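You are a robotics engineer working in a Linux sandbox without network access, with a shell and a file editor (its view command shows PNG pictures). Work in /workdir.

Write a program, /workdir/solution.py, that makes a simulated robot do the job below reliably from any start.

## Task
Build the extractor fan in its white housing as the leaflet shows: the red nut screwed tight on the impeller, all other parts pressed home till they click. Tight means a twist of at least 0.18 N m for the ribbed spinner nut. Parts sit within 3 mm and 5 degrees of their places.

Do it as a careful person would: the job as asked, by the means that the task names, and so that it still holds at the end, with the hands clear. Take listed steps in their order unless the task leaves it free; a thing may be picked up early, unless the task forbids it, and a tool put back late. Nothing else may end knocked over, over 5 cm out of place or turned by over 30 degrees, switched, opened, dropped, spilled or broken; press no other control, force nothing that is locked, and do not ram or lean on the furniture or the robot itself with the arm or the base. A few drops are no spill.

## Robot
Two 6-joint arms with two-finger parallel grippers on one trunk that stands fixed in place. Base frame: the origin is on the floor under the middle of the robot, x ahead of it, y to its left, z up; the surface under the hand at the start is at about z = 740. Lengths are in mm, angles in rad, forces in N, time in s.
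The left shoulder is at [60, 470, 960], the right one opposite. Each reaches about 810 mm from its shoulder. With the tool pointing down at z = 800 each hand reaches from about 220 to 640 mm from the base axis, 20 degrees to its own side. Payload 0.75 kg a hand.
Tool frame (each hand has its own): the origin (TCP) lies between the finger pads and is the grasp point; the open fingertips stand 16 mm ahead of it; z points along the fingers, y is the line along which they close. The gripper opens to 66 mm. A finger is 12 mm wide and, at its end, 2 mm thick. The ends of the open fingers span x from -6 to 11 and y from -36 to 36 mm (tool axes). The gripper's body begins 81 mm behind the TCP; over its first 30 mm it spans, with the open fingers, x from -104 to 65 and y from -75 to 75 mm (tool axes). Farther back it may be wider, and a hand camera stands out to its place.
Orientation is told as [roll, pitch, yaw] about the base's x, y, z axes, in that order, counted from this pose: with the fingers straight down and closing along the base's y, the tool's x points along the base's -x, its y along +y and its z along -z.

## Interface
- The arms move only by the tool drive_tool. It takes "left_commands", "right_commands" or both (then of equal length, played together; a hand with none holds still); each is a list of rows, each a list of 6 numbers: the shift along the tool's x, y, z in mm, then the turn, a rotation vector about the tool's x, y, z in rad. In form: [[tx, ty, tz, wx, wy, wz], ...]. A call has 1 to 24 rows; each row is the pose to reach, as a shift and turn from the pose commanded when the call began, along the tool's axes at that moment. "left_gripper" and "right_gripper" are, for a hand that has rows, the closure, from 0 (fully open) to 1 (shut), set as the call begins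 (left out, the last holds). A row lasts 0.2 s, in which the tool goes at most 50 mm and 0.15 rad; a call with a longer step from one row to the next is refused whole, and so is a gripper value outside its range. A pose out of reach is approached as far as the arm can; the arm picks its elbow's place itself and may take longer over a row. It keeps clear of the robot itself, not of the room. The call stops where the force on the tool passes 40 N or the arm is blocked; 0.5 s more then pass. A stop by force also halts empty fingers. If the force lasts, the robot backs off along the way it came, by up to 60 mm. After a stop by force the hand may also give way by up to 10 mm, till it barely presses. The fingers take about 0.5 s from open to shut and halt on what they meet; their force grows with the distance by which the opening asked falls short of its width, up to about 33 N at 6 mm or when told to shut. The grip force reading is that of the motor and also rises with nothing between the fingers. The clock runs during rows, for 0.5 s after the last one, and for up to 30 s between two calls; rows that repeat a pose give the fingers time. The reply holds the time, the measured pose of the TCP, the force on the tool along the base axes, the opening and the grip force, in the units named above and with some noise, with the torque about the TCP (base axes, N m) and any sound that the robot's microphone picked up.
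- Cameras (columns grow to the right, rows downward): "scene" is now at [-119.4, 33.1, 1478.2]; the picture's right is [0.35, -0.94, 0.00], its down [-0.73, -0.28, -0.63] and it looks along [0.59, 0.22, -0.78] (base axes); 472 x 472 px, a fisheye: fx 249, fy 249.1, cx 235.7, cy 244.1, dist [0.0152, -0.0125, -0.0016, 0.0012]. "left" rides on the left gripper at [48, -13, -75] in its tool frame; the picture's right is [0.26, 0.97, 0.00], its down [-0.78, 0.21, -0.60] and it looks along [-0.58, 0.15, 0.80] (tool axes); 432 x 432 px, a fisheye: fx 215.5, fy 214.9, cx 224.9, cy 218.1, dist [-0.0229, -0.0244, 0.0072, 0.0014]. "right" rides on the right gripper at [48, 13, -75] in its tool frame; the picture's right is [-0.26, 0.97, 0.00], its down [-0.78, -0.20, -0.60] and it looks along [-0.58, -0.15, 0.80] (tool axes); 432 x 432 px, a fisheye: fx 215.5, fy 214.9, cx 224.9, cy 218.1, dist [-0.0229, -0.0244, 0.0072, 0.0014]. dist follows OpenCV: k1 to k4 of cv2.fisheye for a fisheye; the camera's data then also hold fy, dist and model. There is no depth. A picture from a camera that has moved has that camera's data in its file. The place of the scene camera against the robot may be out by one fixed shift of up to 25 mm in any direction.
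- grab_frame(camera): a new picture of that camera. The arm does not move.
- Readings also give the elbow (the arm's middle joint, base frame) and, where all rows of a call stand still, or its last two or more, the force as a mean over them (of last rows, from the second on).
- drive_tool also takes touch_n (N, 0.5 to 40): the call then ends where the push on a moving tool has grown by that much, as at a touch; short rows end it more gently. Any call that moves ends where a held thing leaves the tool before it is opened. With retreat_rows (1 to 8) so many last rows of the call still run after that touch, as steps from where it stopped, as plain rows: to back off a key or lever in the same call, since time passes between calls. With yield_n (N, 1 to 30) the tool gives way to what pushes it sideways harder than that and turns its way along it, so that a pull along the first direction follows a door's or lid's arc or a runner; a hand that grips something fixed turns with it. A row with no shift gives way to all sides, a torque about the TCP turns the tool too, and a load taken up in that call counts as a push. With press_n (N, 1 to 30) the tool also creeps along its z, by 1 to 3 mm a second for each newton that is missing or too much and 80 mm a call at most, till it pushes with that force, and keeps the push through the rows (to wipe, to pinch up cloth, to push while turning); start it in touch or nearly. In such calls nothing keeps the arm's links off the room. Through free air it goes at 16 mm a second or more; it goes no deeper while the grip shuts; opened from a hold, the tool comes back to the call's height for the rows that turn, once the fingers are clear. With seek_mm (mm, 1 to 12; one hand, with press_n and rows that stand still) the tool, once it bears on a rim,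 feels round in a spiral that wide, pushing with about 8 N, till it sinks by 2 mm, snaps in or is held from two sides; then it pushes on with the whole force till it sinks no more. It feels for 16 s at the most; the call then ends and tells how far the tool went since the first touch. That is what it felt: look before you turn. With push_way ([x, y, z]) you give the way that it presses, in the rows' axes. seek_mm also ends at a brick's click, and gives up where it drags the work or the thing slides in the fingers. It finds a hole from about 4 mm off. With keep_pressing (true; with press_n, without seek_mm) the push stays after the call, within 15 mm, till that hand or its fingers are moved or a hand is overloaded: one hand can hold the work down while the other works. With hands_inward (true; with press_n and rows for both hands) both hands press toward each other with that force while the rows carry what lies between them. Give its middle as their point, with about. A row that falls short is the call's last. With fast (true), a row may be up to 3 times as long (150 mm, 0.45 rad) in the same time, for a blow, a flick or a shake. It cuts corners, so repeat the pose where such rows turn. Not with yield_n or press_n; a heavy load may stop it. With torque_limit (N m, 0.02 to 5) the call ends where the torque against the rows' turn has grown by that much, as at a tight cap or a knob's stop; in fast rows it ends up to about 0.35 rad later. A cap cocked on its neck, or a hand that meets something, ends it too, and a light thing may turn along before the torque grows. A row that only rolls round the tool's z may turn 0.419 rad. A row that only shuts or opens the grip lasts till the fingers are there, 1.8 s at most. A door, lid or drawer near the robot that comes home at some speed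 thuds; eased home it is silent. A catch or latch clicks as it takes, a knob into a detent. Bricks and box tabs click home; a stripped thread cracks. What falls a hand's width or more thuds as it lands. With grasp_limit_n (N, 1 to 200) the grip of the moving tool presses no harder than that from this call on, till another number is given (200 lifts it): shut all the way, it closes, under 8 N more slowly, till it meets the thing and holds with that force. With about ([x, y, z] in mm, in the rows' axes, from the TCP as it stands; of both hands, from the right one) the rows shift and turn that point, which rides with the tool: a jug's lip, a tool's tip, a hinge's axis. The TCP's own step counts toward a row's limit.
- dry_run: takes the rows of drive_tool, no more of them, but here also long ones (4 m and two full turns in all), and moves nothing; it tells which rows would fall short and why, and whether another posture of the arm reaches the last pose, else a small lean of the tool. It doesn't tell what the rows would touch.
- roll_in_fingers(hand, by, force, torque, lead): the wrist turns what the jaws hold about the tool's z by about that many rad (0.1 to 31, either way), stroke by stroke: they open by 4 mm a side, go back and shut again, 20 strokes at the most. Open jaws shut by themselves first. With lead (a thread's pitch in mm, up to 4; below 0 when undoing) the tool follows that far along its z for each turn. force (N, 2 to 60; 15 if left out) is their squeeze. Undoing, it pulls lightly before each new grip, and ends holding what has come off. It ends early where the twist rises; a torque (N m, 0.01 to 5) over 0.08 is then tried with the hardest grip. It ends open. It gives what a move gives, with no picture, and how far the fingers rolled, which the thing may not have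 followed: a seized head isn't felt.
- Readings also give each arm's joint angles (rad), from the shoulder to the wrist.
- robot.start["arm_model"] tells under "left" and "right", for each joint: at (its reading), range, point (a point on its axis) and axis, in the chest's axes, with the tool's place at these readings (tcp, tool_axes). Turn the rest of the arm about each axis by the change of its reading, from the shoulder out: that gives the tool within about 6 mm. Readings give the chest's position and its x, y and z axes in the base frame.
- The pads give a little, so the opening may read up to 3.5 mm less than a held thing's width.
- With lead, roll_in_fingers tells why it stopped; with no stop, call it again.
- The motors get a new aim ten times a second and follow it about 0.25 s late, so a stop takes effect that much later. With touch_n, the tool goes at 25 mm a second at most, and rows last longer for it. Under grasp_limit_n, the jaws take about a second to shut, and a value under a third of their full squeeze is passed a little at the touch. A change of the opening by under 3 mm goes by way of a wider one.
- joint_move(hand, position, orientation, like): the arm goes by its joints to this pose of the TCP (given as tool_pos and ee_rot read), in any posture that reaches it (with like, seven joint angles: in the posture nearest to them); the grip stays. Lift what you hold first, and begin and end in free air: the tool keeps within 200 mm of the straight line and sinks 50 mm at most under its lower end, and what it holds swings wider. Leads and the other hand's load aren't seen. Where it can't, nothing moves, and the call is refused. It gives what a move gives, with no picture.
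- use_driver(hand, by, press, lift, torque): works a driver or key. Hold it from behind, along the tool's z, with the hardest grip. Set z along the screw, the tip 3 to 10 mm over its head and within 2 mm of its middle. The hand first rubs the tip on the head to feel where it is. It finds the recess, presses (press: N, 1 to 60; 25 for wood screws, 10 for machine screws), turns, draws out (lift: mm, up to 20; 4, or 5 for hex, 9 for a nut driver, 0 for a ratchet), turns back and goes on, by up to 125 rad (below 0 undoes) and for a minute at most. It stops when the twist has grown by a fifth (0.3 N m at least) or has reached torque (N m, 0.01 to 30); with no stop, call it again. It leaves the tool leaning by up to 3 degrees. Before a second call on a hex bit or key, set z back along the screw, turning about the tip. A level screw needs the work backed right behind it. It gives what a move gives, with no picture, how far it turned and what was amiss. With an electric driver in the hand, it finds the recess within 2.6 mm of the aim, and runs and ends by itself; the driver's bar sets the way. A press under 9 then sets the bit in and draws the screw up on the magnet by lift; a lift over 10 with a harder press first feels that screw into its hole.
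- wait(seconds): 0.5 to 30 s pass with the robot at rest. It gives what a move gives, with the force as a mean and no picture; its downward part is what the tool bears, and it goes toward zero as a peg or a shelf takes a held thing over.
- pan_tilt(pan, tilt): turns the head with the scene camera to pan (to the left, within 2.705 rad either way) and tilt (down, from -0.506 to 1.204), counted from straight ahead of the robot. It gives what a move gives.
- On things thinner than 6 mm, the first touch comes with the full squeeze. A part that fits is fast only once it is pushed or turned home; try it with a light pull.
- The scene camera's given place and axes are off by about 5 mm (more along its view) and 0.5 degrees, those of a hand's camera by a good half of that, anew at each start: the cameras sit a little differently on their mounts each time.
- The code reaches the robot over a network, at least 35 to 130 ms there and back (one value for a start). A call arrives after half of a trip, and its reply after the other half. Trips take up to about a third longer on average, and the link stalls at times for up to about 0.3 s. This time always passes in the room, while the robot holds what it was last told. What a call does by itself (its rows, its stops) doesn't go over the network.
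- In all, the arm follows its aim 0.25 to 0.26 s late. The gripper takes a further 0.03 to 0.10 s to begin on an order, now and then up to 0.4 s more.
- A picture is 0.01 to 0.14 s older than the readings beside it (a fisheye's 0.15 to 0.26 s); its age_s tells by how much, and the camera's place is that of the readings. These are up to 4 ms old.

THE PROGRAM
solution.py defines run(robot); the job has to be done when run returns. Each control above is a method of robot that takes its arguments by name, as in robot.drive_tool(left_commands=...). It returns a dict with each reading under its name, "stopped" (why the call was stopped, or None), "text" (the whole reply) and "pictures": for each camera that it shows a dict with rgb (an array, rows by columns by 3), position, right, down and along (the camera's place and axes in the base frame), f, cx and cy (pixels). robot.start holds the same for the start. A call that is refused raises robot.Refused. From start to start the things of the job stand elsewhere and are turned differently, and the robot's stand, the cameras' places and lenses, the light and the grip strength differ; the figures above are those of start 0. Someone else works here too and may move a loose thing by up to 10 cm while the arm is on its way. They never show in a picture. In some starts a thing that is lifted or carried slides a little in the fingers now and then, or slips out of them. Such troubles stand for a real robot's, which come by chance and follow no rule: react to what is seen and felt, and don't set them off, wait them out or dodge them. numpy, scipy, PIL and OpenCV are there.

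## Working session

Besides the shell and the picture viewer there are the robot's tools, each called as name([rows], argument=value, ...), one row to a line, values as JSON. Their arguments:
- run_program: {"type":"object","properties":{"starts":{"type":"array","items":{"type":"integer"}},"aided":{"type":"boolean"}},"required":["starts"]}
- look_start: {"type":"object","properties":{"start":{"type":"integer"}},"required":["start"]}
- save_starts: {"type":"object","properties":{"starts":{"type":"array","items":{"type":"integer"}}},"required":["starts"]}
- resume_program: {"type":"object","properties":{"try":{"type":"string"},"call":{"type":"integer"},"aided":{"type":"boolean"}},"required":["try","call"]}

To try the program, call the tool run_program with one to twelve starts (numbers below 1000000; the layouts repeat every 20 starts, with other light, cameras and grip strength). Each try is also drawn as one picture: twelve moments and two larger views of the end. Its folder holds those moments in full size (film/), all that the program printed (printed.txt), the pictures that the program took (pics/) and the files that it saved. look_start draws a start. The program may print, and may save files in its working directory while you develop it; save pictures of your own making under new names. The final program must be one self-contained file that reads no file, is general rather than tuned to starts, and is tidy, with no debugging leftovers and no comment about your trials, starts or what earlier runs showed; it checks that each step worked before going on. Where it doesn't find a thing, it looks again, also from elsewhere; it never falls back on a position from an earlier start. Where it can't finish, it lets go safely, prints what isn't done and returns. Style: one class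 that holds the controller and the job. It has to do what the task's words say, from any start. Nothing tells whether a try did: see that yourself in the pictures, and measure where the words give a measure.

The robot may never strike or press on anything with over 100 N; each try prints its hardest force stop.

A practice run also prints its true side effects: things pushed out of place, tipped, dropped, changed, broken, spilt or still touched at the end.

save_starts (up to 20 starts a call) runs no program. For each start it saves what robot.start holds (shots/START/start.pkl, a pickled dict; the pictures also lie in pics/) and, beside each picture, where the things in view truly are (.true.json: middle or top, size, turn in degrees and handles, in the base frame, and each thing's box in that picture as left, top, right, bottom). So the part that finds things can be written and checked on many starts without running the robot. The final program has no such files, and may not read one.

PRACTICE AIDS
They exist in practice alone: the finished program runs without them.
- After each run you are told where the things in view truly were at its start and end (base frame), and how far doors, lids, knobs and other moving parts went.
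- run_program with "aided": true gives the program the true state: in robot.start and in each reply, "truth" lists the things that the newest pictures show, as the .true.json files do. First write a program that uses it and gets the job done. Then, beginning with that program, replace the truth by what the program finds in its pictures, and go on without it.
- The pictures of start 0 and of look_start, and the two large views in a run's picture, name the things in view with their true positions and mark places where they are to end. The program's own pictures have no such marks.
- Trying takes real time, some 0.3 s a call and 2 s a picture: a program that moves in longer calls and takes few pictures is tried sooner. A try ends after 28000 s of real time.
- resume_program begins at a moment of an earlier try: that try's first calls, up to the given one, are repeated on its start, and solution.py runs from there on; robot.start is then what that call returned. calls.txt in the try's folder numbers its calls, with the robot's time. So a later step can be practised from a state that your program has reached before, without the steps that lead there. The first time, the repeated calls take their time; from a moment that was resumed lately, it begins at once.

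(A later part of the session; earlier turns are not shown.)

```bash
cd /workdir && cat src/a_geometry.py src/b_vision.py
```

```text
"""Builds the extractor fan: motor, impeller, nut, three modules, cover, five slats.

Lengths are in mm, angles in rad unless a name says degrees; poses are 4 x 4 matrices in the base frame.
"""
import re
from contextlib import suppress
from functools import lru_cache
from itertools import product
from types import SimpleNamespace as Record

import cv2
import numpy as np
from scipy.spatial.transform import Rotation

# ---------------------------------------------------------------- geometry


def rotation(vector):
    return cv2.Rodrigues(np.asarray(vector, float))[0]


def rot_x(angle):
    c, s = np.cos(angle), np.sin(angle)
    return np.array([[1, 0, 0], [0, c, -s], [0, s, c]])


def rot_y(angle):
    c, s = np.cos(angle), np.sin(angle)
    return np.array([[c, 0, s], [0, 1, 0], [-s, 0, c]])


def rot_z(angle):
    c, s = np.cos(angle), np.sin(angle)
    return np.array([[c, -s, 0], [s, c, 0], [0, 0, 1]])


def pose(axes=None, place=(0, 0, 0)):
    T = np.eye(4)
    if axes is not None:
        T[:3, :3] = axes
    T[:3, 3] = place
    return T


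def shift(x=0., y=0., z=0.):
    return pose(None, (x, y, z))


def inverse(T):
    return pose(T[:3, :3].T, -T[:3, :3].T @ T[:3, 3])


def apply(T, points):
    return np.asarray(points, float) @ T[:3, :3].T + T[:3, 3]


def from_twist(twist):
    return pose(rotation(twist[3:]), twist[:3])


def to_twist(T):
    return np.r_[T[:3, 3], Rotation.from_matrix(T[:3, :3]).as_rotvec()]


def turned(T, axes, point):
    """Pose T after the rotation `axes` (base frame) about `point`."""
    return pose(axes, point - axes @ point) @ T


def tipped(T, sway, pitch, height=0.):
    """Pose T with its top tipped toward its -x and its -y end dipped (degrees), about a point at `height` in it."""
    return T @ shift(z=height) @ pose(rot_x(np.radians(pitch)) @ rot_y(-np.radians(sway))) @ shift(z=-height)


def between(A, B, part):
    turn = to_twist(inverse(A) @ B)[3:]
    return pose(A[:3, :3] @ rotation(turn * part), A[:3, 3] + (B[:3, 3] - A[:3, 3]) * part)


def yaw_of(T):
    return np.arctan2(T[1, 0] - T[0, 1], T[0, 0] + T[1, 1])


def tilt_of(T):
    return np.arccos(np.clip(T[2, 2], -1, 1))


def wrap(angle, period=2 * np.pi):
    return (angle + period / 2) % period - period / 2


def steps(start, end, longest):
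    return np.linspace(start, end, int(abs(end - start) / longest) + 2)[1:]


def norm(vectors):
    return np.linalg.norm(vectors, axis=-1)


def unit(vectors):
    return vectors / np.maximum(norm(vectors), 1e-12)[..., None]


# ---------------------------------------------------------------- the arms

HANDS = ('left', 'right')
OTHER = {'left': 'right', 'right': 'left'}
SIDE = {'left': 1, 'right': -1}
SHOULDER = {'left': np.array([60., 470, 960]), 'right': np.array([60., -470, 960])}
UPPER_ARM, FOREARM, HAND = np.array([59.55, 0, 300]), 300., 199.74
LOWEST = np.array([-3., -1.8, .25, -3., -1.8, -3.])
HIGHEST = np.array([3., 1.2217, 3.05, 3., 2.19, 3.])
STIFFNESS = np.array([43., 265, 227, 78, 37, 10.4])                  # N m per rad
SAG = np.radians([0, .03, 0, -.2, .1, 0])                            # unread yield per N m of weight
DOWN = np.diag([-1., 1, -1])
FLANGE = rot_y(np.pi / 2)
MOUNT = {'left': pose(rotation([-.5442, -.4187, 1.2644]), [48.2, -12.8, -74.4]),
         'right': pose(rotation([-.4484, -.5826, 1.7598]), [48.2, 12.6, -75.9])}
OPENING = 66.
TIP = np.array([10., 0, 15.5])                                       # lowest corner of a leaning finger


def leaning(heading, lean, sway=0.):
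    """Tool axes (degrees): fingers lean toward `heading`, close across it, and sway about it."""
    heading, lean, sway = np.radians([heading, lean, sway])
    return rot_z(heading) @ rot_x(sway) @ rot_y(-lean) @ DOWN


def chain(hand, q):
    """Tool pose, joint axes and points on them, for waist, shoulder, elbow and three wrist angles."""
    waist = rot_z(q[0])
    upper = waist @ rot_y(q[1])
    fore = upper @ rot_y(q[2] - np.pi / 2)
    rolled = fore @ rot_x(q[3])
    bent = rolled @ rot_y(q[4])
    elbow = SHOULDER[hand] + upper @ UPPER_ARM
    wrist = elbow + FOREARM * fore[:, 0]
    axes = np.array([waist[:, 2], waist[:, 1], waist[:, 1], fore[:, 0], rolled[:, 1], bent[:, 0]])
    points = np.array([SHOULDER[hand]] * 2 + [elbow] + [wrist] * 3)
    return pose(bent @ rot_x(q[5]) @ FLANGE, wrist + HAND * bent[:, 0]), axes, points


def forward(hand, q):
    return chain(hand, q)[0]


def jacobian(hand, q):
    T, axes, points = chain(hand, q)
    return np.vstack([np.cross(axes, T[:3, 3] - points).T, axes.T])


def solve(hand, T, near=None, spare=1e-6):
    """Joint angles for a tool pose, elbow up, the wrist as `near` has it and `spare` mm or more short of full reach."""
    wrist = T[:3, 3] - HAND * T[:3, 2] - SHOULDER[hand]
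    upper = norm(UPPER_ARM)
    span = np.clip(norm(wrist), 20, upper + FOREARM - spare)
    rise = np.arctan2(wrist[2], np.hypot(wrist[0], wrist[1]))
    at_shoulder = np.arccos((upper ** 2 + span ** 2 - FOREARM ** 2) / (2 * upper * span))
    at_wrist = np.arccos((FOREARM ** 2 + span ** 2 - upper ** 2) / (2 * FOREARM * span))
    waist = np.arctan2(wrist[1], wrist[0])
    shoulder = np.arctan2(UPPER_ARM[2], UPPER_ARM[0]) - rise - at_shoulder
    M = (rot_z(waist) @ rot_y(at_wrist - rise)).T @ T[:3, :3] @ FLANGE.T
    q = np.array([waist, shoulder, np.pi / 2 - rise + at_wrist - shoulder,
                  np.arctan2(M[1, 0], -M[2, 0]), np.arccos(np.clip(M[0, 0], -1, 1)), np.arctan2(M[0, 1], M[0, 2])])
    if near is None:
        return q
    options = [near + wrap(option - near) for option in (q, q * [1, 1, 1, 1, -1, 1] + [0, 0, 0, np.pi, 0, np.pi])]
    return min(options, key=lambda option: norm(option - near))


def weight_torque(hand, q):
    """What the arm's own weight puts on each joint, in N m."""
    T, axes, points = chain(hand, q)
    masses = ((1., points[1] + .65 * (points[2] - points[1]), 2), (.9, points[2] + .55 * (points[3] - points[2]), 3),
              (.85, apply(T, [-15, 0, -110]), 6))
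    torque = np.zeros(6)
    for mass, centre, joints in masses:
        torque[:joints] += (np.cross(centre - points, [0, 0, -9.81e-3 * mass]) * axes).sum(1)[:joints]
    return torque


def slack(hand, q):
    """Middle and half width of the band in which friction lets a joint's aim lie off its angle."""
    load = weight_torque(hand, q) / STIFFNESS
    return (-load * [0, .56, .5, .6, 0, 0] - [0, .004, 0, 0, 0, 0],
            abs(load) * [0, .56, 0, 0, 0, 0] + [.003, .002, .006, .004, .006, .002])


def heading_of(tool):
    """The way, in degrees, across which the fingers close."""
    return np.degrees(np.arctan2(-tool[0, 1], tool[1, 1]))


def bearing(hand, place):
    """The way, in degrees, from a shoulder to a place."""
    return np.degrees(np.arctan2(*(place[:3] - SHOULDER[hand])[1::-1]))

# ---------------------------------------------------------------- pictures and outlines


def make_picture(data):
    axes = np.array([data['right'], data['down'], data['along']], float).T
    left, _, right = np.linalg.svd(axes)
    told = pose(left @ right, data['position'])
    return Record(rgb=np.asarray(data['rgb'], np.float32), focal=np.array([data['f'], data.get('fy', data['f'])]),
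                  centre=np.array([data['cx'], data['cy']]), dist=np.array(data['dist']), told=told, pose=told,
                  blockers=[], classes=None)


def to_pixels(picture, seen):
    """Fisheye projection of points given in the camera's frame."""
    off_axis = np.maximum(np.hypot(seen[..., 0], seen[..., 1]), 1e-9)
    angle = np.arctan2(off_axis, seen[..., 2])
    radius = angle * np.polyval(np.r_[picture.dist[::-1], 1], angle ** 2)
    return picture.centre + picture.focal * (radius / off_axis)[..., None] * seen[..., :2]


def project(picture, points):
    return to_pixels(picture, apply(inverse(picture.pose), points))


def rays(picture, pixels):
    flat = (np.asarray(pixels, float) - picture.centre) / picture.focal
    radius = angle = norm(flat)
    for _ in range(8):
        angle = radius / np.polyval(np.r_[picture.dist[::-1], 1], angle ** 2)
    seen = np.concatenate([unit(flat) * np.sin(angle)[..., None], np.cos(angle)[..., None]], -1)
    return seen @ picture.pose[:3, :3].T


def on_level(picture, pixels, height):
    way, eye = rays(picture, pixels), picture.pose[:3, 3]
    return eye + way * ((height - eye[2]) / np.minimum(way[..., 2], -1e-3))[..., None]


def sample(image, pixels):
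    pixels = pixels.astype(np.float32)
    return cv2.remap(image, pixels[..., 0], pixels[..., 1], cv2.INTER_LINEAR)


def in_frame(picture, pixels, border=4):
    size = np.array(picture.rgb.shape[1::-1])
    inside = (pixels > border).all(-1) & (pixels < size - 1 - border).all(-1)
    return inside & (norm((pixels - picture.centre) / picture.focal) < 1. - border / picture.focal[0])


def circle(radius, centre=(0, 0), corners=32):
    angles = np.arange(corners) * 2 * np.pi / corners
    return radius * np.c_[np.cos(angles), np.sin(angles)] + centre


def rectangle(half_x, half_y, centre=(0, 0)):
    return np.array([[1., -1], [1, 1], [-1, 1], [-1, -1]]) * [half_x, half_y] + centre


def solid(*levels):
    """A convex body from stacked (height, polygon) levels, with its faces and edges."""
    corner = np.array([np.c_[polygon, np.full(len(polygon), height)] for height, polygon in levels], float)
    following = np.roll(corner, -1, 1)
    sides = unit(np.cross(following[1:] - corner[:-1], corner[1:] - following[:-1]))
    up = np.tile([0., 0, 1], (1, corner.shape[1], 1))
    normal = np.concatenate([-up, sides, up])
    offset = (normal * np.concatenate([corner[:1], corner[:-1], corner[-1:]])).sum(2)
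    face = np.arange(offset.size).reshape(offset.shape)
    return Record(normal=normal.reshape(-1, 3), offset=offset.ravel(), corners=corner.reshape(-1, 3),
                  start=np.concatenate([corner, corner[:-1]]).reshape(-1, 3),
                  end=np.concatenate([following, corner[1:]]).reshape(-1, 3),
                  face_a=np.r_[face[:-1].ravel(), face[1:-1].ravel()],
                  face_b=np.r_[face[1:].ravel(), np.roll(face[1:-1], 1, 1).ravel()])


def prism(polygon, bottom, top):
    return solid((bottom, polygon), (top, polygon))


def turned_body(*profile):
    return solid(*[(height, circle(radius)) for height, radius in profile])


def silhouette(body, eye):
    """Starts, ends and outward directions of the edges that bound a convex body as seen from `eye`."""
    facing = body.normal @ eye > body.offset
    rim = facing[body.face_a] != facing[body.face_b]
    return body.start[rim], body.end[rim], body.normal[body.face_a[rim]] + body.normal[body.face_b[rim]]


def loop(polygon, height):
    """A level polygon as edges, in the form of `silhouette`."""
    start = np.c_[polygon, np.full(len(polygon), height)]
    end = np.roll(start, -1, 0)
    return start, end, np.cross(end - start, [0, 0, 1])


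def hidden(body, eye, points, margin=0.):
    """Which points a convex body, grown by `margin`, hides from `eye`."""
    a = body.normal @ eye - body.offset - margin
    b = points @ body.normal.T - body.offset - margin
    crossing = a / np.where(a == b, 1e-9, a - b)
    enter = np.where((a > 0) & (b <= 0), crossing, 0).max(1)
    leave = np.where((a <= 0) & (b > 0), crossing, 1).min(1)
    return (enter < leave) & ~((a > 0) & (b > 0)).any(1)


def unblocked(picture, points, blockers=()):
    free = np.ones(len(points), bool)
    for body, T, margin in list(picture.blockers) + list(blockers):
        back = inverse(T)
        free &= ~hidden(body, apply(back, picture.pose[:3, 3]), apply(back, points), margin)
    return free


def edge_points(picture, model, T, blockers=(), spacing=3.):
    """Points along the edges of a model at pose T that the picture should show.

    A model's `edges(eye)` lists (starts, ends, outward directions, colour); the colour is a weighting of red, green
    and blue that falls across the edge going outward, or zero for any change. Its `bodies` hide edges behind them.
    """
    eye = apply(inverse(T), picture.pose[:3, 3])
    found = []
    for start, end, outward, colour in model.edges(eye):
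        length = norm(project(picture, apply(T, start)) - project(picture, apply(T, end)))
        run = np.r_[0, np.cumsum(np.minimum(length, 400))]
        at = np.arange(spacing / 2, run[-1], spacing)
        i = np.searchsorted(run, at) - 1
        part = (at - run[i]) / (run[i + 1] - run[i])
        found.append((start[i] + (end - start)[i] * part[:, None], (end - start)[i], outward[i],
                      np.tile(colour, (len(i), 1))))
    points, along, outward, colour = (np.concatenate(column) for column in zip(*found))
    pixels = project(picture, apply(T, points))
    own = [(body, T, -.3) for body in model.bodies]
    keep = in_frame(picture, pixels) & unblocked(picture, apply(T, points), own + list(blockers))
    points, pixels = points[keep], pixels[keep]
    tangent = unit(project(picture, apply(T, points + .01 * unit(along[keep]))) - pixels)
    normal = tangent[:, ::-1] * [1, -1]
    away = project(picture, apply(T, points + .01 * unit(outward[keep]))) - pixels
    normal *= np.sign((normal * away).sum(1))[:, None]
    return Record(points=points, pixels=pixels, normal=normal, colour=colour[keep].astype(np.float32))


def match_edges(picture, edges, reach):
    """Looks across each edge point for the best step; adds where it lies and how much it counts."""
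    offsets = np.arange(-reach - 1, reach + 1.01, .5)
    line = edges.pixels[:, None] + offsets[None, :, None] * edges.normal[:, None]
    aside = (edges.normal[:, ::-1] * [1, -1])[:, None]
    profile = sum(sample(picture.rgb, line + k * aside) for k in (-1, 0, 1)) / 3
    change, offsets = profile[:, :-2] - profile[:, 2:], offsets[1:-1]
    fall = np.where(edges.colour.any(1)[:, None], (change * edges.colour[:, None]).sum(2), norm(change) / 1.7)
    best = np.argmax((fall * np.exp(-.5 * (offsets / reach) ** 2))[:, 1:-1], 1) + 1
    before, peak, after = (fall[np.arange(len(fall)), best + k] for k in (-1, 0, 1))
    offset = offsets[best] + .5 * np.clip(.5 * (before - after) / np.minimum(before - 2 * peak + after, -1e-6), -1, 1)
    edges.found = edges.pixels + offset[:, None] * edges.normal
    edges.weight = np.clip(peak / 20, 0, 1) * (peak > 4) * (peak >= np.maximum(before, after))
    return edges


def edge_error(picture, edges, T):
    return ((edges.found - project(picture, apply(T, edges.points))) * edges.normal).sum(1)


def fit(pictures, model, T, spread, reaches=(6, 4, 2.5, 2), blockers=(), prior=None):
    """Refines a model's pose on its edges in one or more pictures.

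    `spread` is how far the pose may stray from `prior` along and about the model's own axes. Returns the pose, the
    information that the pictures hold on it, and the share and number of edge points that agree.
    """
    prior = T if prior is None else prior
    hold = np.diag(1 / np.maximum(spread, 1e-6) ** 2)
    nudges = [from_twist(twist) for twist in np.eye(6) * 1e-4]
    result = Record(pose=T, information=np.zeros((6, 6)), share=0., count=0)
    for reach in reaches:
        views = [(picture, edge_points(picture, model, T, blockers)) for picture in pictures]
        views = [(picture, match_edges(picture, edges, reach)) for picture, edges in views if len(edges.points)]
        if not views:
            return result
        weight = np.concatenate([edges.weight for _, edges in views])
        for _ in range(3):
            error, *nudged = (np.concatenate([edge_error(picture, edges, T @ nudge) for picture, edges in views])
                              for nudge in [np.eye(4)] + nudges)
            slope = (error - np.array(nudged)).T / 1e-4
            trust = weight / (1 + (error / (reach / 4)) ** 2)
            information = slope.T @ (slope * trust[:, None])
            pull = slope.T @ (trust * error) - hold @ to_twist(inverse(prior) @ T)
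            T = T @ from_twist(np.linalg.solve(information + hold, pull))
    agree = (abs(error) < 1.2) & (weight > 0)
    return Record(pose=T, information=information, share=agree.mean(), count=agree.sum())


def slide_into_place(picture, model, T, reach, turns=(0,), scales=(1,), blockers=()):
    """Where the model's outline best fits the picture when slid, turned and scaled: its edge points and pixels."""
    edges = edge_points(picture, model, T, blockers, spacing=4)
    if len(edges.points) < 10:
        return edges, None
    blur = cv2.GaussianBlur(picture.rgb, (0, 0), 2.)
    across, down = cv2.Sobel(blur, -1, 1, 0) / 8, cv2.Sobel(blur, -1, 0, 1) / 8
    offsets = np.arange(-reach, reach + 1, 2)
    slides = np.stack(np.meshgrid(offsets, offsets), -1).reshape(-1, 2)
    middle, best, best_score = edges.pixels.mean(0), None, -np.inf
    for turn in turns:
        for scale in scales:
            pixels = (edges.pixels - middle) @ rot_z(turn)[:2, :2].T * scale + middle
            tried = pixels[:, None] + slides
            rise = sum((sample(slope, tried) * edges.colour[:, None]).sum(2) * edges.normal[:, k:k + 1]
                       for k, slope in enumerate((across, down)))
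            score = np.clip(-rise, -4, 10).sum(0)
            if score.max() > best_score:
                best, best_score = pixels + slides[score.argmax()], score.max()
    return edges, best


def pose_from_pixels(picture, points, pixels, T, spread):
    """The pose near T that puts model points on these pixels."""
    prior, hold = T, np.diag(1 / np.maximum(spread, 1e-6) ** 2)
    for _ in range(5):
        now = project(picture, apply(T, points))
        slope = np.stack([(project(picture, apply(T @ from_twist(twist), points)) - now).ravel() / 1e-4
                          for twist in np.eye(6) * 1e-4], 1)
        pull = slope.T @ (pixels - now).ravel() - hold @ to_twist(inverse(prior) @ T)
        T = T @ from_twist(np.linalg.solve(slope.T @ slope + hold, pull))
    return T


def ramp(values, start, end):
    return np.clip((values - start) / (end - start), 0, 1)


def colour_classes(picture, table_height):
    """How much each pixel looks like each kind of surface, judged against the table's own colour; NaN if unseen."""
    rows, columns = picture.rgb.shape[:2]
    pixels = np.stack(np.meshgrid(np.arange(0, columns, 3), np.arange(0, rows, 3)), -1).reshape(-1, 2)
    places = on_level(picture, pixels, table_height + 10)
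    seen = in_frame(picture, pixels) & (rays(picture, pixels)[:, 2] < -.1) & unblocked(picture, places)
    tone = np.log(cv2.GaussianBlur(picture.rgb, (0, 0), .7) + 6)
    table = tone[pixels[:, 1], pixels[:, 0]][seen & (norm(places[:, :2] - [550, 0]) < 520)]
    blueness = table[:, 2] - table[:, 0]
    tone = tone - np.median(table[blueness > np.percentile(blueness, 85) - .12], 0)
    warm, green, light = tone @ np.float32([1, 0, -1]), tone @ np.float32([-1, 2, -1]), tone.mean(2)
    plain = ramp(abs(green), .35, .2)
    neutral = ramp(warm, .1, .22) * ramp(warm, .7, .5) * plain
    classes = {'table': ramp(warm, .22, .1) * plain * ramp(light, -1.1, -.8), 'dark': ramp(light, -.45, -.9) * plain,
               'grey': neutral * ramp(light, -1.1, -.8), 'white': neutral * ramp(light, .1, .3),
               'warm': ramp(warm, .45, .75) * ramp(green, -.45, -.25), 'green': ramp(green, .25, .7),
               'red': ramp(warm, .45, .75) * ramp(green, -.25, -.5)}
    seen = np.kron(seen.reshape(-1, len(range(0, columns, 3))), np.ones((3, 3)))[:rows, :columns]
    return {name: np.where(seen, image, np.nan).astype(np.float32) for name, image in classes.items()}


def likeness(picture, marks, places, axes):
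    """For each place, how well the picture shows the colours of a model's marks there; NaN where it can't tell."""
    score = np.ones(len(places))
    for name, points in marks:
        pixels = project(picture, places[:, None] + points @ axes.T).astype(np.float32)
        values = cv2.remap(picture.classes[name], pixels[..., 0], pixels[..., 1], cv2.INTER_NEAREST,
                           borderValue=np.nan)
        known = np.isfinite(values).sum(1)
        score *= np.where(known > .4 * len(points), np.nansum(values, 1) / np.maximum(known, 1), np.nan)
    return score


def search(pictures, model, places, yaws, count=3):
    """The likeliest upright poses of a model among these places and yaws, each with its score."""
    scores = np.array([[likeness(picture, model.marks, places, rot_z(yaw)) for picture in pictures] for yaw in yaws])
    scores = np.nansum(scores, 1) / np.maximum(np.isfinite(scores).sum(1), 1)
    found = []
    for _ in range(count):
        turn, at = np.unravel_index(scores.argmax(), scores.shape)
        near = norm(places - places[at]) < 12
        weight = ramp(scores[turn], .85 * scores[turn, at], scores[turn, at] + 1e-6) * near + 1e-9 * near
        found.append((scores[turn, at], pose(rot_z(yaws[turn]), weight @ places / weight.sum())))
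        scores[:, norm(places - places[at]) < 25] = 0
    return found
```

```bash
cd /workdir && cat src/c_models.py src/d_control.py
```

```text
# ---------------------------------------------------------------- the things

TABLE = 740.
PLATE = 65.                                                          # top of the housing above the table
ANY, BRIGHT, DARK = np.zeros(3), np.full(3, 1 / 3), np.full(3, -1 / 3)
WHITE_ON_BLUE, DARK_ON_WHITE, WARM = np.array([1, 0, -.3]), np.array([0, 0, -1.]), np.array([.8, 0, -.8])
RED, GREEN = np.array([.8, -.4, -.4]), np.array([-.5, 1, -.5])
NOTCHES = np.arange(-2, 3) * 28.                                     # where the slats stand in their stand
SLOTS = np.arange(2, -3, -1) * 19.                                   # and where in the cover
STROKE = .25                                                         # the nut's way down the shaft in one stroke
TIGHT = .27                                                          # the twist it has to withstand, with a margin
SLATS = tuple(f'{order} slat' for order in ('first', 'second', 'third', 'fourth', 'fifth'))


def finger_bodies(width):
    shape = ((-90, -26, 24, 0, 28), (-45, -30, 30, 0, 27), (16.5, -3, 10, 0, 2.5))
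    return [solid(*[(z, rectangle((x1 - x0) / 2, (y1 - y0) / 2, ((x0 + x1) / 2, side * (width + y0 + y1) / 2)))
                    for z, x0, x1, y0, y1 in shape]) for side in (1, -1)]


HAND_BODIES = [prism(rectangle(28, 76), -135, -78), prism(rectangle(22, 38, (44, 0)), -100, -71),
               prism(rectangle(40, 36, (-65, 0)), -135, -81), prism(rectangle(32, 40), -240, -135)]


def skin(bodies, spacing=10.):
    """Points along the edges of some bodies."""
    return np.unique(np.concatenate([np.linspace(start, end, int(norm(end - start) / spacing) + 2)
                                     for body in bodies for start, end in zip(body.start, body.end)]).round(1), axis=0)


@lru_cache(None)
def hand_skin(width):
    return np.concatenate([skin(finger_bodies(width), 5.), skin(HAND_BODIES)])


def distance(body, T, points):
    """The least distance from points to a convex body at pose T; a little short beside its edges."""
    local = apply(inverse(T), points)
    low, high = body.corners.min(0), body.corners.max(0)
    boxed = np.maximum(low - local, local - high).max(1)
    near = boxed < max(boxed.min(), 0) + 25
    return np.maximum((local[near] @ body.normal.T - body.offset).max(1), boxed[near]).min()


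def clearance(points, obstacles):
    """How far points stay from the obstacles and the table, to which they may come a little nearer."""
    return min([points[:, 2].min() - TABLE + 6] + [distance(body, T, points) for body, T in obstacles])


def ring(radius, height, corners=10):
    return np.c_[circle(radius, corners=corners), np.full(corners, height)]


def grid(xs, ys, height):
    return np.array([[x, y, height] for x in xs for y in ys], float)


def frame(half_x, half_y, height):
    """Corners and middles of the sides of a level rectangle."""
    return np.delete(grid((-half_x, 0, half_x), (-half_y, 0, half_y), height), 4, 0)


def turns(count, period):
    return [pose(rot_z(period * k / count)) for k in range(count)]


def plain_model(body, colour, marks, period, knobs=(), knob_colour=ANY):
    """A convex part of one colour, with `knobs` on it; `period` is the turn after which it looks the same, 0 if round."""
    def edges(eye):
        return [(*silhouette(body, eye), colour)] + [(*silhouette(knob, eye), knob_colour) for knob in knobs]
    return Record(edges=edges, bodies=[body, *knobs], hull=body, marks=marks, period=period,
                  starts=turns(12, period) if period else [np.eye(4)])


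def block(half_x, half_y, height):
    """A box with a bevel round its foot."""
    outline = rectangle(half_x, half_y)
    return solid((0, rectangle(half_x - 1.4, half_y - 1.4)), (1.4, outline), (height, outline))


def housing_model():
    sockets = [prism(circle(12.2, (0, 72.2)), 0, 6.7), prism(rectangle(23.45, 11.4, (0, -72.2)), 0, 6.7),
               prism(rectangle(12.3, 17.35, (-72.1, 0)), 0, 6.9)]
    plate = prism(rectangle(93.1, 93.1), -2.8, 0)

    def edges(eye):
        return ([(*silhouette(socket, eye), DARK_ON_WHITE) for socket in sockets]
                + [(*silhouette(plate, eye), WHITE_ON_BLUE), (*loop(circle(50.4, corners=72), 0), DARK)])
    posts = [prism(rectangle(8, 8, centre), 0, 13) for centre in rectangle(82, 82)]
    return Record(edges=edges, bodies=sockets, hull=prism(rectangle(93.1, 93.1), -PLATE, 0), posts=posts)


def motor_model():
    can = turned_body((0, 21), (29, 21), (30, 20))
    boss = turned_body((30, 9), (36.3, 9), (37, 8.3))
    shaft = turned_body((37, 4), (71, 4), (72, 3))

    def edges(eye):
        band = [(*loop(circle(21.1), height)[:2], np.tile([0, 0, way], (32, 1)), DARK_ON_WHITE)
                for height, way in ((14.9, -1), (22.7, 1))]
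        return band + [(*silhouette(can, eye), ANY), (*silhouette(boss, eye), DARK), (*silhouette(shaft, eye), ANY)]
    return Record(edges=edges, bodies=[can, boss, shaft], hull=turned_body((0, 21), (30, 21), (72, 4)), period=0,
                  starts=[np.eye(4)],
                  marks=[('grey', ring(15, 30)), ('dark', ring(7, 34)), ('table', ring(38, 20))])


def impeller_model():
    hub, neck = turned_body((0, 18), (15.5, 18)), turned_body((15.5, 13.6), (25.3, 13.6), (26, 12.9))
    strip = rectangle(14.7, .5, (32.8, 0))
    blades = [solid(*[(height, strip @ rot_z(angle + lag)[:2, :2].T) for height, lag in ((2.8, -.63), (15.6, 0))])
              for angle in np.arange(7) * 2 * np.pi / 7]

    def edges(eye):
        return ([(*silhouette(body, eye), ANY) for body in blades + [neck]]
                + [(*loop(circle(17.8), 15.3), ANY), (*loop(circle(4.3), 26), DARK)])
    return Record(edges=edges, bodies=blades + [hub, neck], hull=turned_body((0, 48), (16, 48), (26, 14)),
                  period=2 * np.pi / 7, starts=turns(4, 2 * np.pi / 7),
                  marks=[('grey', ring(10, 26)), ('grey', ring(32, 9, 16)), ('table', ring(58, 8))])


def cover_model():
    shell = prism(rectangle(93.1, 93.1), 0, 42)
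    teeth = [prism(rectangle(6.5, 3.8, (x, y)), 28, 42) for x in SLOTS[1:] + 9.5 for y in (-60.5, 60.5)]

    def edges(eye):
        start, end, outward = loop(rectangle(56.7, 56.8), 42)
        near = ((start - eye) * outward).sum(1) < 0
        gaps = [loop(rectangle(3, 3.3, (x, y)), 42) for x in SLOTS for y in (-60.5, 60.5)]
        return [(*silhouette(shell, eye), WHITE_ON_BLUE), (start[near], end[near], -outward[near], BRIGHT),
                (*(np.concatenate([gap[k][::2] for gap in gaps]) for k in range(3)), DARK)]
    return Record(edges=edges, bodies=[], hull=shell, period=np.pi, teeth=teeth, starts=turns(2, np.pi),
                  marks=[('white', np.r_[frame(66, 70, 42), frame(84, 84, 42)]), ('table', frame(116, 116, 30)),
                         ('table', frame(20, 20, 42))])


def end_edges(slat, eye):
    """The short edges in the outline of a slat that lies along y."""
    outline = silhouette(slat, eye)
    return (*(column[abs(outline[0] - outline[1])[:, 1] < 2] for column in outline), ANY)


def slat_model():
    body = solid(*[(height, rectangle(2.5 - bevel, 63.5 - bevel)) for height, bevel in ((0, 1), (1, 0), (19, 0), (20, 1))])

    def edges(eye):
        brim = np.array([[[2.5 * np.sign(eye[0]), y, 19]] for y in (-63, 63)])
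        return [(*silhouette(body, eye), ANY), (*brim, np.array([[0, 0, -1.]]), BRIGHT)] + [end_edges(body, eye)] * 2
    return Record(edges=edges, bodies=[body], hull=prism(rectangle(2.5, 63.5), 0, 20), period=np.pi)


@lru_cache(None)
def stand_model(notches):
    """The stand with slats in the given notches."""
    base = prism(rectangle(70, 50), 0, 10)
    cuts = np.r_[-70, (NOTCHES[:, None] + [-3.3, 3.3]).ravel(), 70].reshape(-1, 2)
    blocks = [prism(rectangle((end - start) / 2, 5, ((start + end) / 2, y)), 10, 17)
              for start, end in cuts for y in (-45, 45)]
    slats = [prism(rectangle(2.5, 63.5, (NOTCHES[k], 0)), 10, 29.5) for k in notches]

    def edges(eye):
        return ([(*silhouette(base, eye), WARM)] + [(*silhouette(block, eye), ANY) for block in blocks]
                + [(*loop(rectangle(2.4, 63.4, (NOTCHES[k], 0)), 29.5), BRIGHT) for k in notches]
                + [end_edges(slat, eye) for slat in slats] * 2)
    return Record(edges=edges, bodies=slats + blocks, hull=prism(rectangle(70, 64), 0, 30), period=np.pi,
                  starts=[shift(x) for x in (0, -28, -14, 14, 28)],
                  marks=[('warm', grid((-66, -42, -14, 14, 42, 66), (-42, 0, 42), 12)),
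                         ('table', np.r_[grid((-84, 84), (-40, 0, 40), 12), grid((-42, -14, 14, 42), (-66, 66), 12)])])


HOUSING = housing_model()
MODELS = {
    'motor': motor_model(),
    'impeller': impeller_model(),
    'nut': plain_model(turned_body((0, 11.8), (1.1, 12.9), (10.4, 12.9), (15.8, 7.9)), RED,
                       [('red', ring(8, 11)), ('table', ring(26, 9))], 0),
    'capacitor': plain_model(turned_body((0, 9), (23.7, 9), (25, 8)), WARM,
                             [('warm', np.r_[ring(4, 4, 4), ring(4, 11, 4)]), ('table', ring(24, 13))], 0),
    'timer': plain_model(block(20, 8, 23), GREEN,
                         [('green', grid((-16, -9, 9, 16), (-4, 4), 20)), ('table', frame(32, 20, 15))], np.pi,
                         [prism(circle(4.45, corners=16), 23, 25.2)], -GREEN),
    'switch': plain_model(block(8.9, 14, 22), DARK,
                          [('dark', grid((-5, 5), (-10, 0, 10), 12)), ('table', frame(21, 26, 12))], np.pi,
                          [prism(circle(2.45, (0, y), 12), 22, 24) for y in (-8, 8)], WARM),
    'cover': cover_model(),
    'stand': stand_model((0, 1, 2, 3, 4)),
    **dict.fromkeys(SLATS, slat_model())}


def convincing(name, found, strictness=1.):
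    """Whether a fit shows a thing. Grey blades have faint edges; long straight edges also match when far out."""
    needed = {'impeller': .25, 'cover': .46, 'stand': .44, **dict.fromkeys(SLATS, .38)}.get(name, .33)
    return found.share > needed * strictness and found.count > 10


def job(hand, across, corner, leans, seat, hover, rim, limit, button):
    """How a part is handled.

    It is `across` wide between the jaws, which take it at one of `leans` with the fingers' lowest corner at `corner`
    (ahead, left, above its foot). It is measured `hover` above its `seat` on the housing, first meets that `rim` above
    it, is pushed with up to `limit` N while held, and after that is pressed at its `button`.
    """
    return Record(hand=hand, across=across, corner=np.array(corner, float), leans=leans, seat=seat, hover=hover,
                  rim=rim, limit=limit, button=button, play=16 if across > 6 else 10)


JOBS = {
    'motor': job('left', 8, (3, 0, 48), (42, 46), (0, 0, -55), 62, 13, 13, (0, 0, 72)),
    'impeller': job('left', 27.2, (3, 0, 18), (42, 46), (0, 0, -17), 50, 35, 5, None),
    'nut': job('right', 26, (4, 0, 2.5), (46, 50), (0, 0, 9), 22, 8, 0, None),
    'capacitor': job('left', 18, (3, 0, 12), (42, 35, 48, 54), (0, 72.2, 0), 20, 7, 13, (0, 0, 25)),
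    'timer': job('right', 16, (3, 0, 12), (42, 35, 46, 30, 50, 25, 54, 58, 62), (0, -72.2, 0), 20, 7, 13, (-10, 0, 23)),
    'switch': job('right', 28, (2, 0, 11.5), (42, 35, 46, 30, 50, 25, 54, 58, 62), (-72.1, 0, 0), 20, 7, 13, (0, 0, 22)),
    'cover': job('right', 36.4, (3, -74.9, 30), (40, 35, 45, 30, 25, 50, 55), (0, 0, 0), 30, 13, 8, (0, -74.9, 42)),
    **{name: job('left', 5, (0, 0, 10), (62, 58, 52, 46, 38, 30, 22), (x, 0, 29), 26, 13, 4, (0, 0, 20))
       for name, x in zip(SLATS, SLOTS)}}

class Setback(Exception):
    """A step went wrong in a way that a fresh attempt may mend."""


class FanBuilder:
    """Calibrates and drives the two soft arms, finds the parts and puts the fan together."""

    def __init__(self, robot):
        self.robot = robot
        self.catches = 0
        self.setbacks = 0
        self.cracked = False
        self.stop = ''
        self.arms = {hand: Record(offset=np.zeros(6), mount=MOUNT[hand], trim=np.zeros((2, 6)), q=None, aim=None,
                                  part=None, held=None, gripped=0., unsure=True, surveys=0) for hand in HANDS}
        self.housing = shift(575, 0, TABLE + PLATE)
        self.sightings = []
        self.places = {}
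        self.stock = (0, 1, 2, 3, 4)
        self.seated = []
        self.done = []
        self.take_reading(robot.start)
        for arm in self.arms.values():
            arm.aim = arm.q.copy()

    # ------------------------------------------------------------ readings and true poses

    def call(self, control, **arguments):
        """Uses one of the robot's controls, and notes where the arms are and how many catches were heard to take."""
        reply = getattr(self.robot, control)(**arguments)
        for line in reply['text'].splitlines():
            if line.startswith('heard'):
                self.catches += len(re.findall('snap|click', line)) - line.count('pop')
                self.cracked |= 'crack' in line
        if control != 'grab_frame':
            self.take_reading(reply)
        return reply

    def take_reading(self, reply):
        self.reply = reply
        for hand, arm in self.arms.items():
            axes = Rotation.from_euler('xyz', reply[hand + '_ee_rot']).as_matrix() @ DOWN
            coarse = np.delete(reply[hand + '_joint angles'], 2) * [-SIDE[hand], 1, 1, -SIDE[hand], 1, -SIDE[hand]]
            arm.q = solve(hand, pose(axes, reply[hand + '_tool_pos']), coarse)
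            arm.width = reply[hand + '_grip_width']

    def true_angles(self, hand, q, offset=None):
        return q + (self.arms[hand].offset if offset is None else offset) + SAG * weight_torque(hand, q)

    def tool(self, hand):
        """Where the tool truly is."""
        return forward(hand, self.true_angles(hand, self.arms[hand].q))

    def motor_angles(self, hand, T, near=None):
        """The readings at which the tool truly has pose T, or comes nearest to it with the elbow still bent."""
        true = solve(hand, T, near)
        q = true - self.arms[hand].offset - SAG * weight_torque(hand, true)
        return q if q[2] > .41 else solve(hand, forward(hand, q), q, spare=3.5)

    def reachable(self, hand, T, bend=.25, elbow=.45):
        """Whether a pose lies well within the joints' ranges, with elbow and wrist far enough from straight."""
        q, spare = self.motor_angles(hand, T), np.array([.07, .015, .07, .07, .07, .07])
        return bool((q > LOWEST + spare).all() and (q < HIGHEST - spare).all()
                    and q[2] > elbow and q[4] > bend and abs(q[3]) < 2.4)

    def obstacles(self, ignore=()):
        """The convex bodies on the table, each with its pose."""
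        found = [(MODELS[name].hull, T) for name, T in self.places.items() if name not in ignore]
        if 'housing' not in ignore:
            found += [(body, self.housing) for body in [HOUSING.hull] + HOUSING.posts + HOUSING.bodies]
        return found

    def hand_bodies(self, hand):
        tool = self.tool(hand)
        return [(body, tool) for body in finger_bodies(self.arms[hand].width) + HAND_BODIES]

    def hand_and_load(self, hand):
        arm = self.arms[hand]
        return self.hand_bodies(hand) + ([(MODELS[arm.part].hull, self.tool(hand) @ arm.held)] if arm.part else [])

    def room(self, T, width, obstacles):
        """How far a hand at pose T stays from the table and from the obstacles."""
        return clearance(apply(T, hand_skin(round(width))), obstacles)

    # ------------------------------------------------------------ moving

    def send(self, hand, aims, width=None, **options):
        """Plays a list of joint aims, one a row, splitting steps that are too long. Tells whether all were played."""
        arm = self.arms[hand]
        path, waiting = [arm.aim], [np.clip(aim, LOWEST, HIGHEST) for aim in aims[::-1]]
        while waiting:
            step = to_twist(inverse(forward(hand, path[-1])) @ forward(hand, waiting[-1]))
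            if norm(step[:3]) > 47 or norm(step[3:]) > .14:
                waiting.append((path[-1] + waiting[-1]) / 2)
            else:
                path.append(waiting.pop())
        if width is not None:
            options[hand + '_gripper'] = float(np.clip(1 - width / OPENING, 0, 1))
        for first in range(1, len(path), 24):
            back, part = inverse(forward(hand, arm.aim)), path[first:first + 24]
            options[hand + '_commands'] = [to_twist(back @ forward(hand, aim)).tolist() for aim in part]
            stopped = self.stop = self.call('drive_tool', **options)['stopped'] or ''
            arm.aim = arm.q + slack(hand, arm.q)[0] if stopped else part[-1]
            arm.unsure |= bool(stopped)
            if arm.part and width is None and arm.width < arm.gripped / 2:
                name, arm.part = arm.part, None
                self.places[name] = pose(None, [*(self.tool(hand) @ arm.held)[:2, 3], TABLE])
                raise Setback(f'the {name} slipped out of the fingers')
            if stopped:
                return False
        return True

    def reset_aim(self, hand):
        """Gives the present aim again in absolute terms, since rows only ever add to it."""
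        arm = self.arms[hand]
        T = forward(hand, arm.aim)
        with suppress(self.robot.Refused):
            self.call('joint_move', hand=hand, position=T[:3, 3].tolist(),
                      orientation=Rotation.from_matrix(T[:3, :3] @ DOWN).as_euler('xyz').tolist())
            arm.unsure = False

    def follow(self, hand, path, width=None, force=None, rest=1, **options):
        """Takes the joints along a path, leading each by what its friction needs.

        With `force` the hand also bears down by so many N on what it touches.
        """
        arm = self.arms[hand]
        start, last, aims = arm.q, arm.q, []
        for q in path:
            way = np.sign(q - last) * (abs(q - last) > 2e-4)
            middle, half = slack(hand, q)
            aims.append(q + middle + arm.trim[0] + way * (half + arm.trim[1]))
            if force:
                aims[-1] -= 1e-3 * force * jacobian(hand, q)[2] / STIFFNESS
            last = np.where(way != 0, q, last)
        done = self.send(hand, aims + aims[-1:] * rest, width, **options)
        if done and force is None:
            miss = np.clip(last - arm.q, -.01, .01) * abs(way) + .003 * way * (abs(arm.q - start) < 3e-4)
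            arm.trim = np.clip(arm.trim + .12 * miss * [np.ones(6), way], -.012, .012)
        return done

    def move(self, hand, goal, speed=20., **options):
        """Straight to a true pose, at `speed` mm a row."""
        start, q = self.tool(hand), self.arms[hand].q
        gap = to_twist(inverse(start) @ goal)
        rows = int(max(norm(gap[:3]) / speed, norm(gap[3:]) / (speed * .004))) + 1
        path = []
        for k in range(rows):
            q = self.motor_angles(hand, between(start, goal, (k + 1) / rows), q)
            path.append(q)
        return self.follow(hand, path, **options)

    def correction(self, hand, goal, point, within):
        """How far `point` (tool frame) is from where the goal has it, and a change of few joints that mends it."""
        now = self.tool(hand)
        miss = np.r_[apply(goal, point) - apply(now, point), to_twist(goal @ inverse(now))[3:]] / within
        slope = jacobian(hand, self.arms[hand].q)
        slope[:3] += np.cross(slope[3:].T, now[:3, :3] @ point).T
        slope /= within[:, None]
        free = np.ones(6, bool)
        for _ in range(6):
            change = np.zeros(6)
            change[free] = np.linalg.solve(slope[:, free].T @ slope[:, free] + 300 * np.eye(free.sum()),
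                                           slope[:, free].T @ miss)
            effect = np.where(free, abs(change) * norm(slope.T), np.inf)
            if effect.min() > .5 or free.sum() == 1:
                break
            free[effect.argmin()] = False
        return miss, change * free

    def settle(self, hand, goal, across=.6, along=1.5, turn=.012, point=TIP, tries=8):
        """Creeps till `point` (tool frame) is where the goal has it, within so much across and along the vertical."""
        within = np.array([across, across, along, turn, turn, turn])
        for left in range(tries, -1, -1):
            miss, change = self.correction(hand, goal, point, within)
            if abs(miss).max() < 1 or not left or not self.follow(hand, [self.arms[hand].q + change]):
                break
        self.note('settled', hand, tries - left, miss * within * [1, 1, 1, 57, 57, 57])
        return abs(miss).max() < 1

    def way(self, hand, start, goal, speed):
        """A path by the joints between two true poses, never lower than the straight way."""
        first, last = self.motor_angles(hand, start, self.arms[hand].q), self.motor_angles(hand, goal)
        gap = to_twist(inverse(start) @ goal)
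        rows = int(max(norm(gap[:3]) / speed, max(norm(gap[3:]), abs(last - first).max()) / (speed * .0035))) + 1
        path = []
        for part in np.linspace(0, 1, rows + 1):
            q = first + (last - first) * part
            T = forward(hand, self.true_angles(hand, q))
            sunk = start[2, 3] + (goal[2, 3] - start[2, 3]) * part - T[2, 3]
            path.append(self.motor_angles(hand, shift(z=sunk) @ T, q) if sunk > .5 else q)
        return path

    def go(self, hand, goal, width=None, speed=35., first=True):
        """Up, across and down to a true pose, as low as keeps the hand and its load clear of everything.

        A hand that goes `first` has the other one, if that is empty, make way.
        """
        arm, other, start = self.arms[hand], OTHER[hand], self.tool(hand)
        points = hand_skin(round(max(arm.width, width or 0)))
        if arm.part:
            points = np.r_[points, apply(arm.held, skin([MODELS[arm.part].hull]))]
        first = first and not self.arms[other].part
        obstacles = self.obstacles() + ([] if first else self.hand_and_load(other))
        options = []
        for level in max(start[2, 3], goal[2, 3]) + np.r_[-abs((goal - start)[2, 3]):160:15]:
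            ends = [shift(z=max(level - T[2, 3], 0)) @ T for T in (start, goal)]
            path = [forward(hand, self.true_angles(hand, q)) for q in self.way(hand, *ends, 25.)]
            options.append((min(clearance(apply(T, points), obstacles) for T in path), ends, path))
            if options[-1][0] > (19 if arm.part else 14):
                break
        room, ends, path = max(options, key=lambda option: option[0] - .02 * option[1][0][2, 3])
        if first and any(distance(body, at, apply(T, points)) < 16 for body, at in self.hand_bodies(other)
                         for T in path + [goal, shift(z=-20) @ goal]):
            self.rest(other)
        self.note('go', hand, room, ends[1][2, 3] - goal[2, 3], goal)
        free = ends[0][2, 3] == start[2, 3] or self.move(hand, ends[0], rest=0)
        free = free and self.follow(hand, self.way(hand, self.tool(hand), ends[1], speed), width)
        if free and arm.unsure:
            self.reset_aim(hand)
        if not (free and (ends[1][2, 3] == goal[2, 3] or self.move(hand, goal))):
            raise Setback(f'the {hand} arm was stopped on its way')

    def lift(self, hand, height, speed=20.):
        return self.move(hand, shift(z=height) @ self.tool(hand), speed)

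    def rest(self, hand):
        """Takes a hand out of the way, to its own side."""
        goal = pose(leaning(-20 * SIDE[hand], 10), [400, 330 * SIDE[hand], 980])
        if norm((goal - self.tool(hand))[:3, 3]) > 20:
            self.go(hand, goal, None if self.arms[hand].part else OPENING, first=False)

    def set_jaws(self, hand, width, rows=3, **options):
        return self.send(hand, [self.arms[hand].aim] * rows, width, **options)

    def bear(self, hand, force=0., **options):
        """Stays in place and bears down with `force`; with none, all load is off the hand."""
        return self.follow(hand, [self.arms[hand].q], force=force, **options)
```

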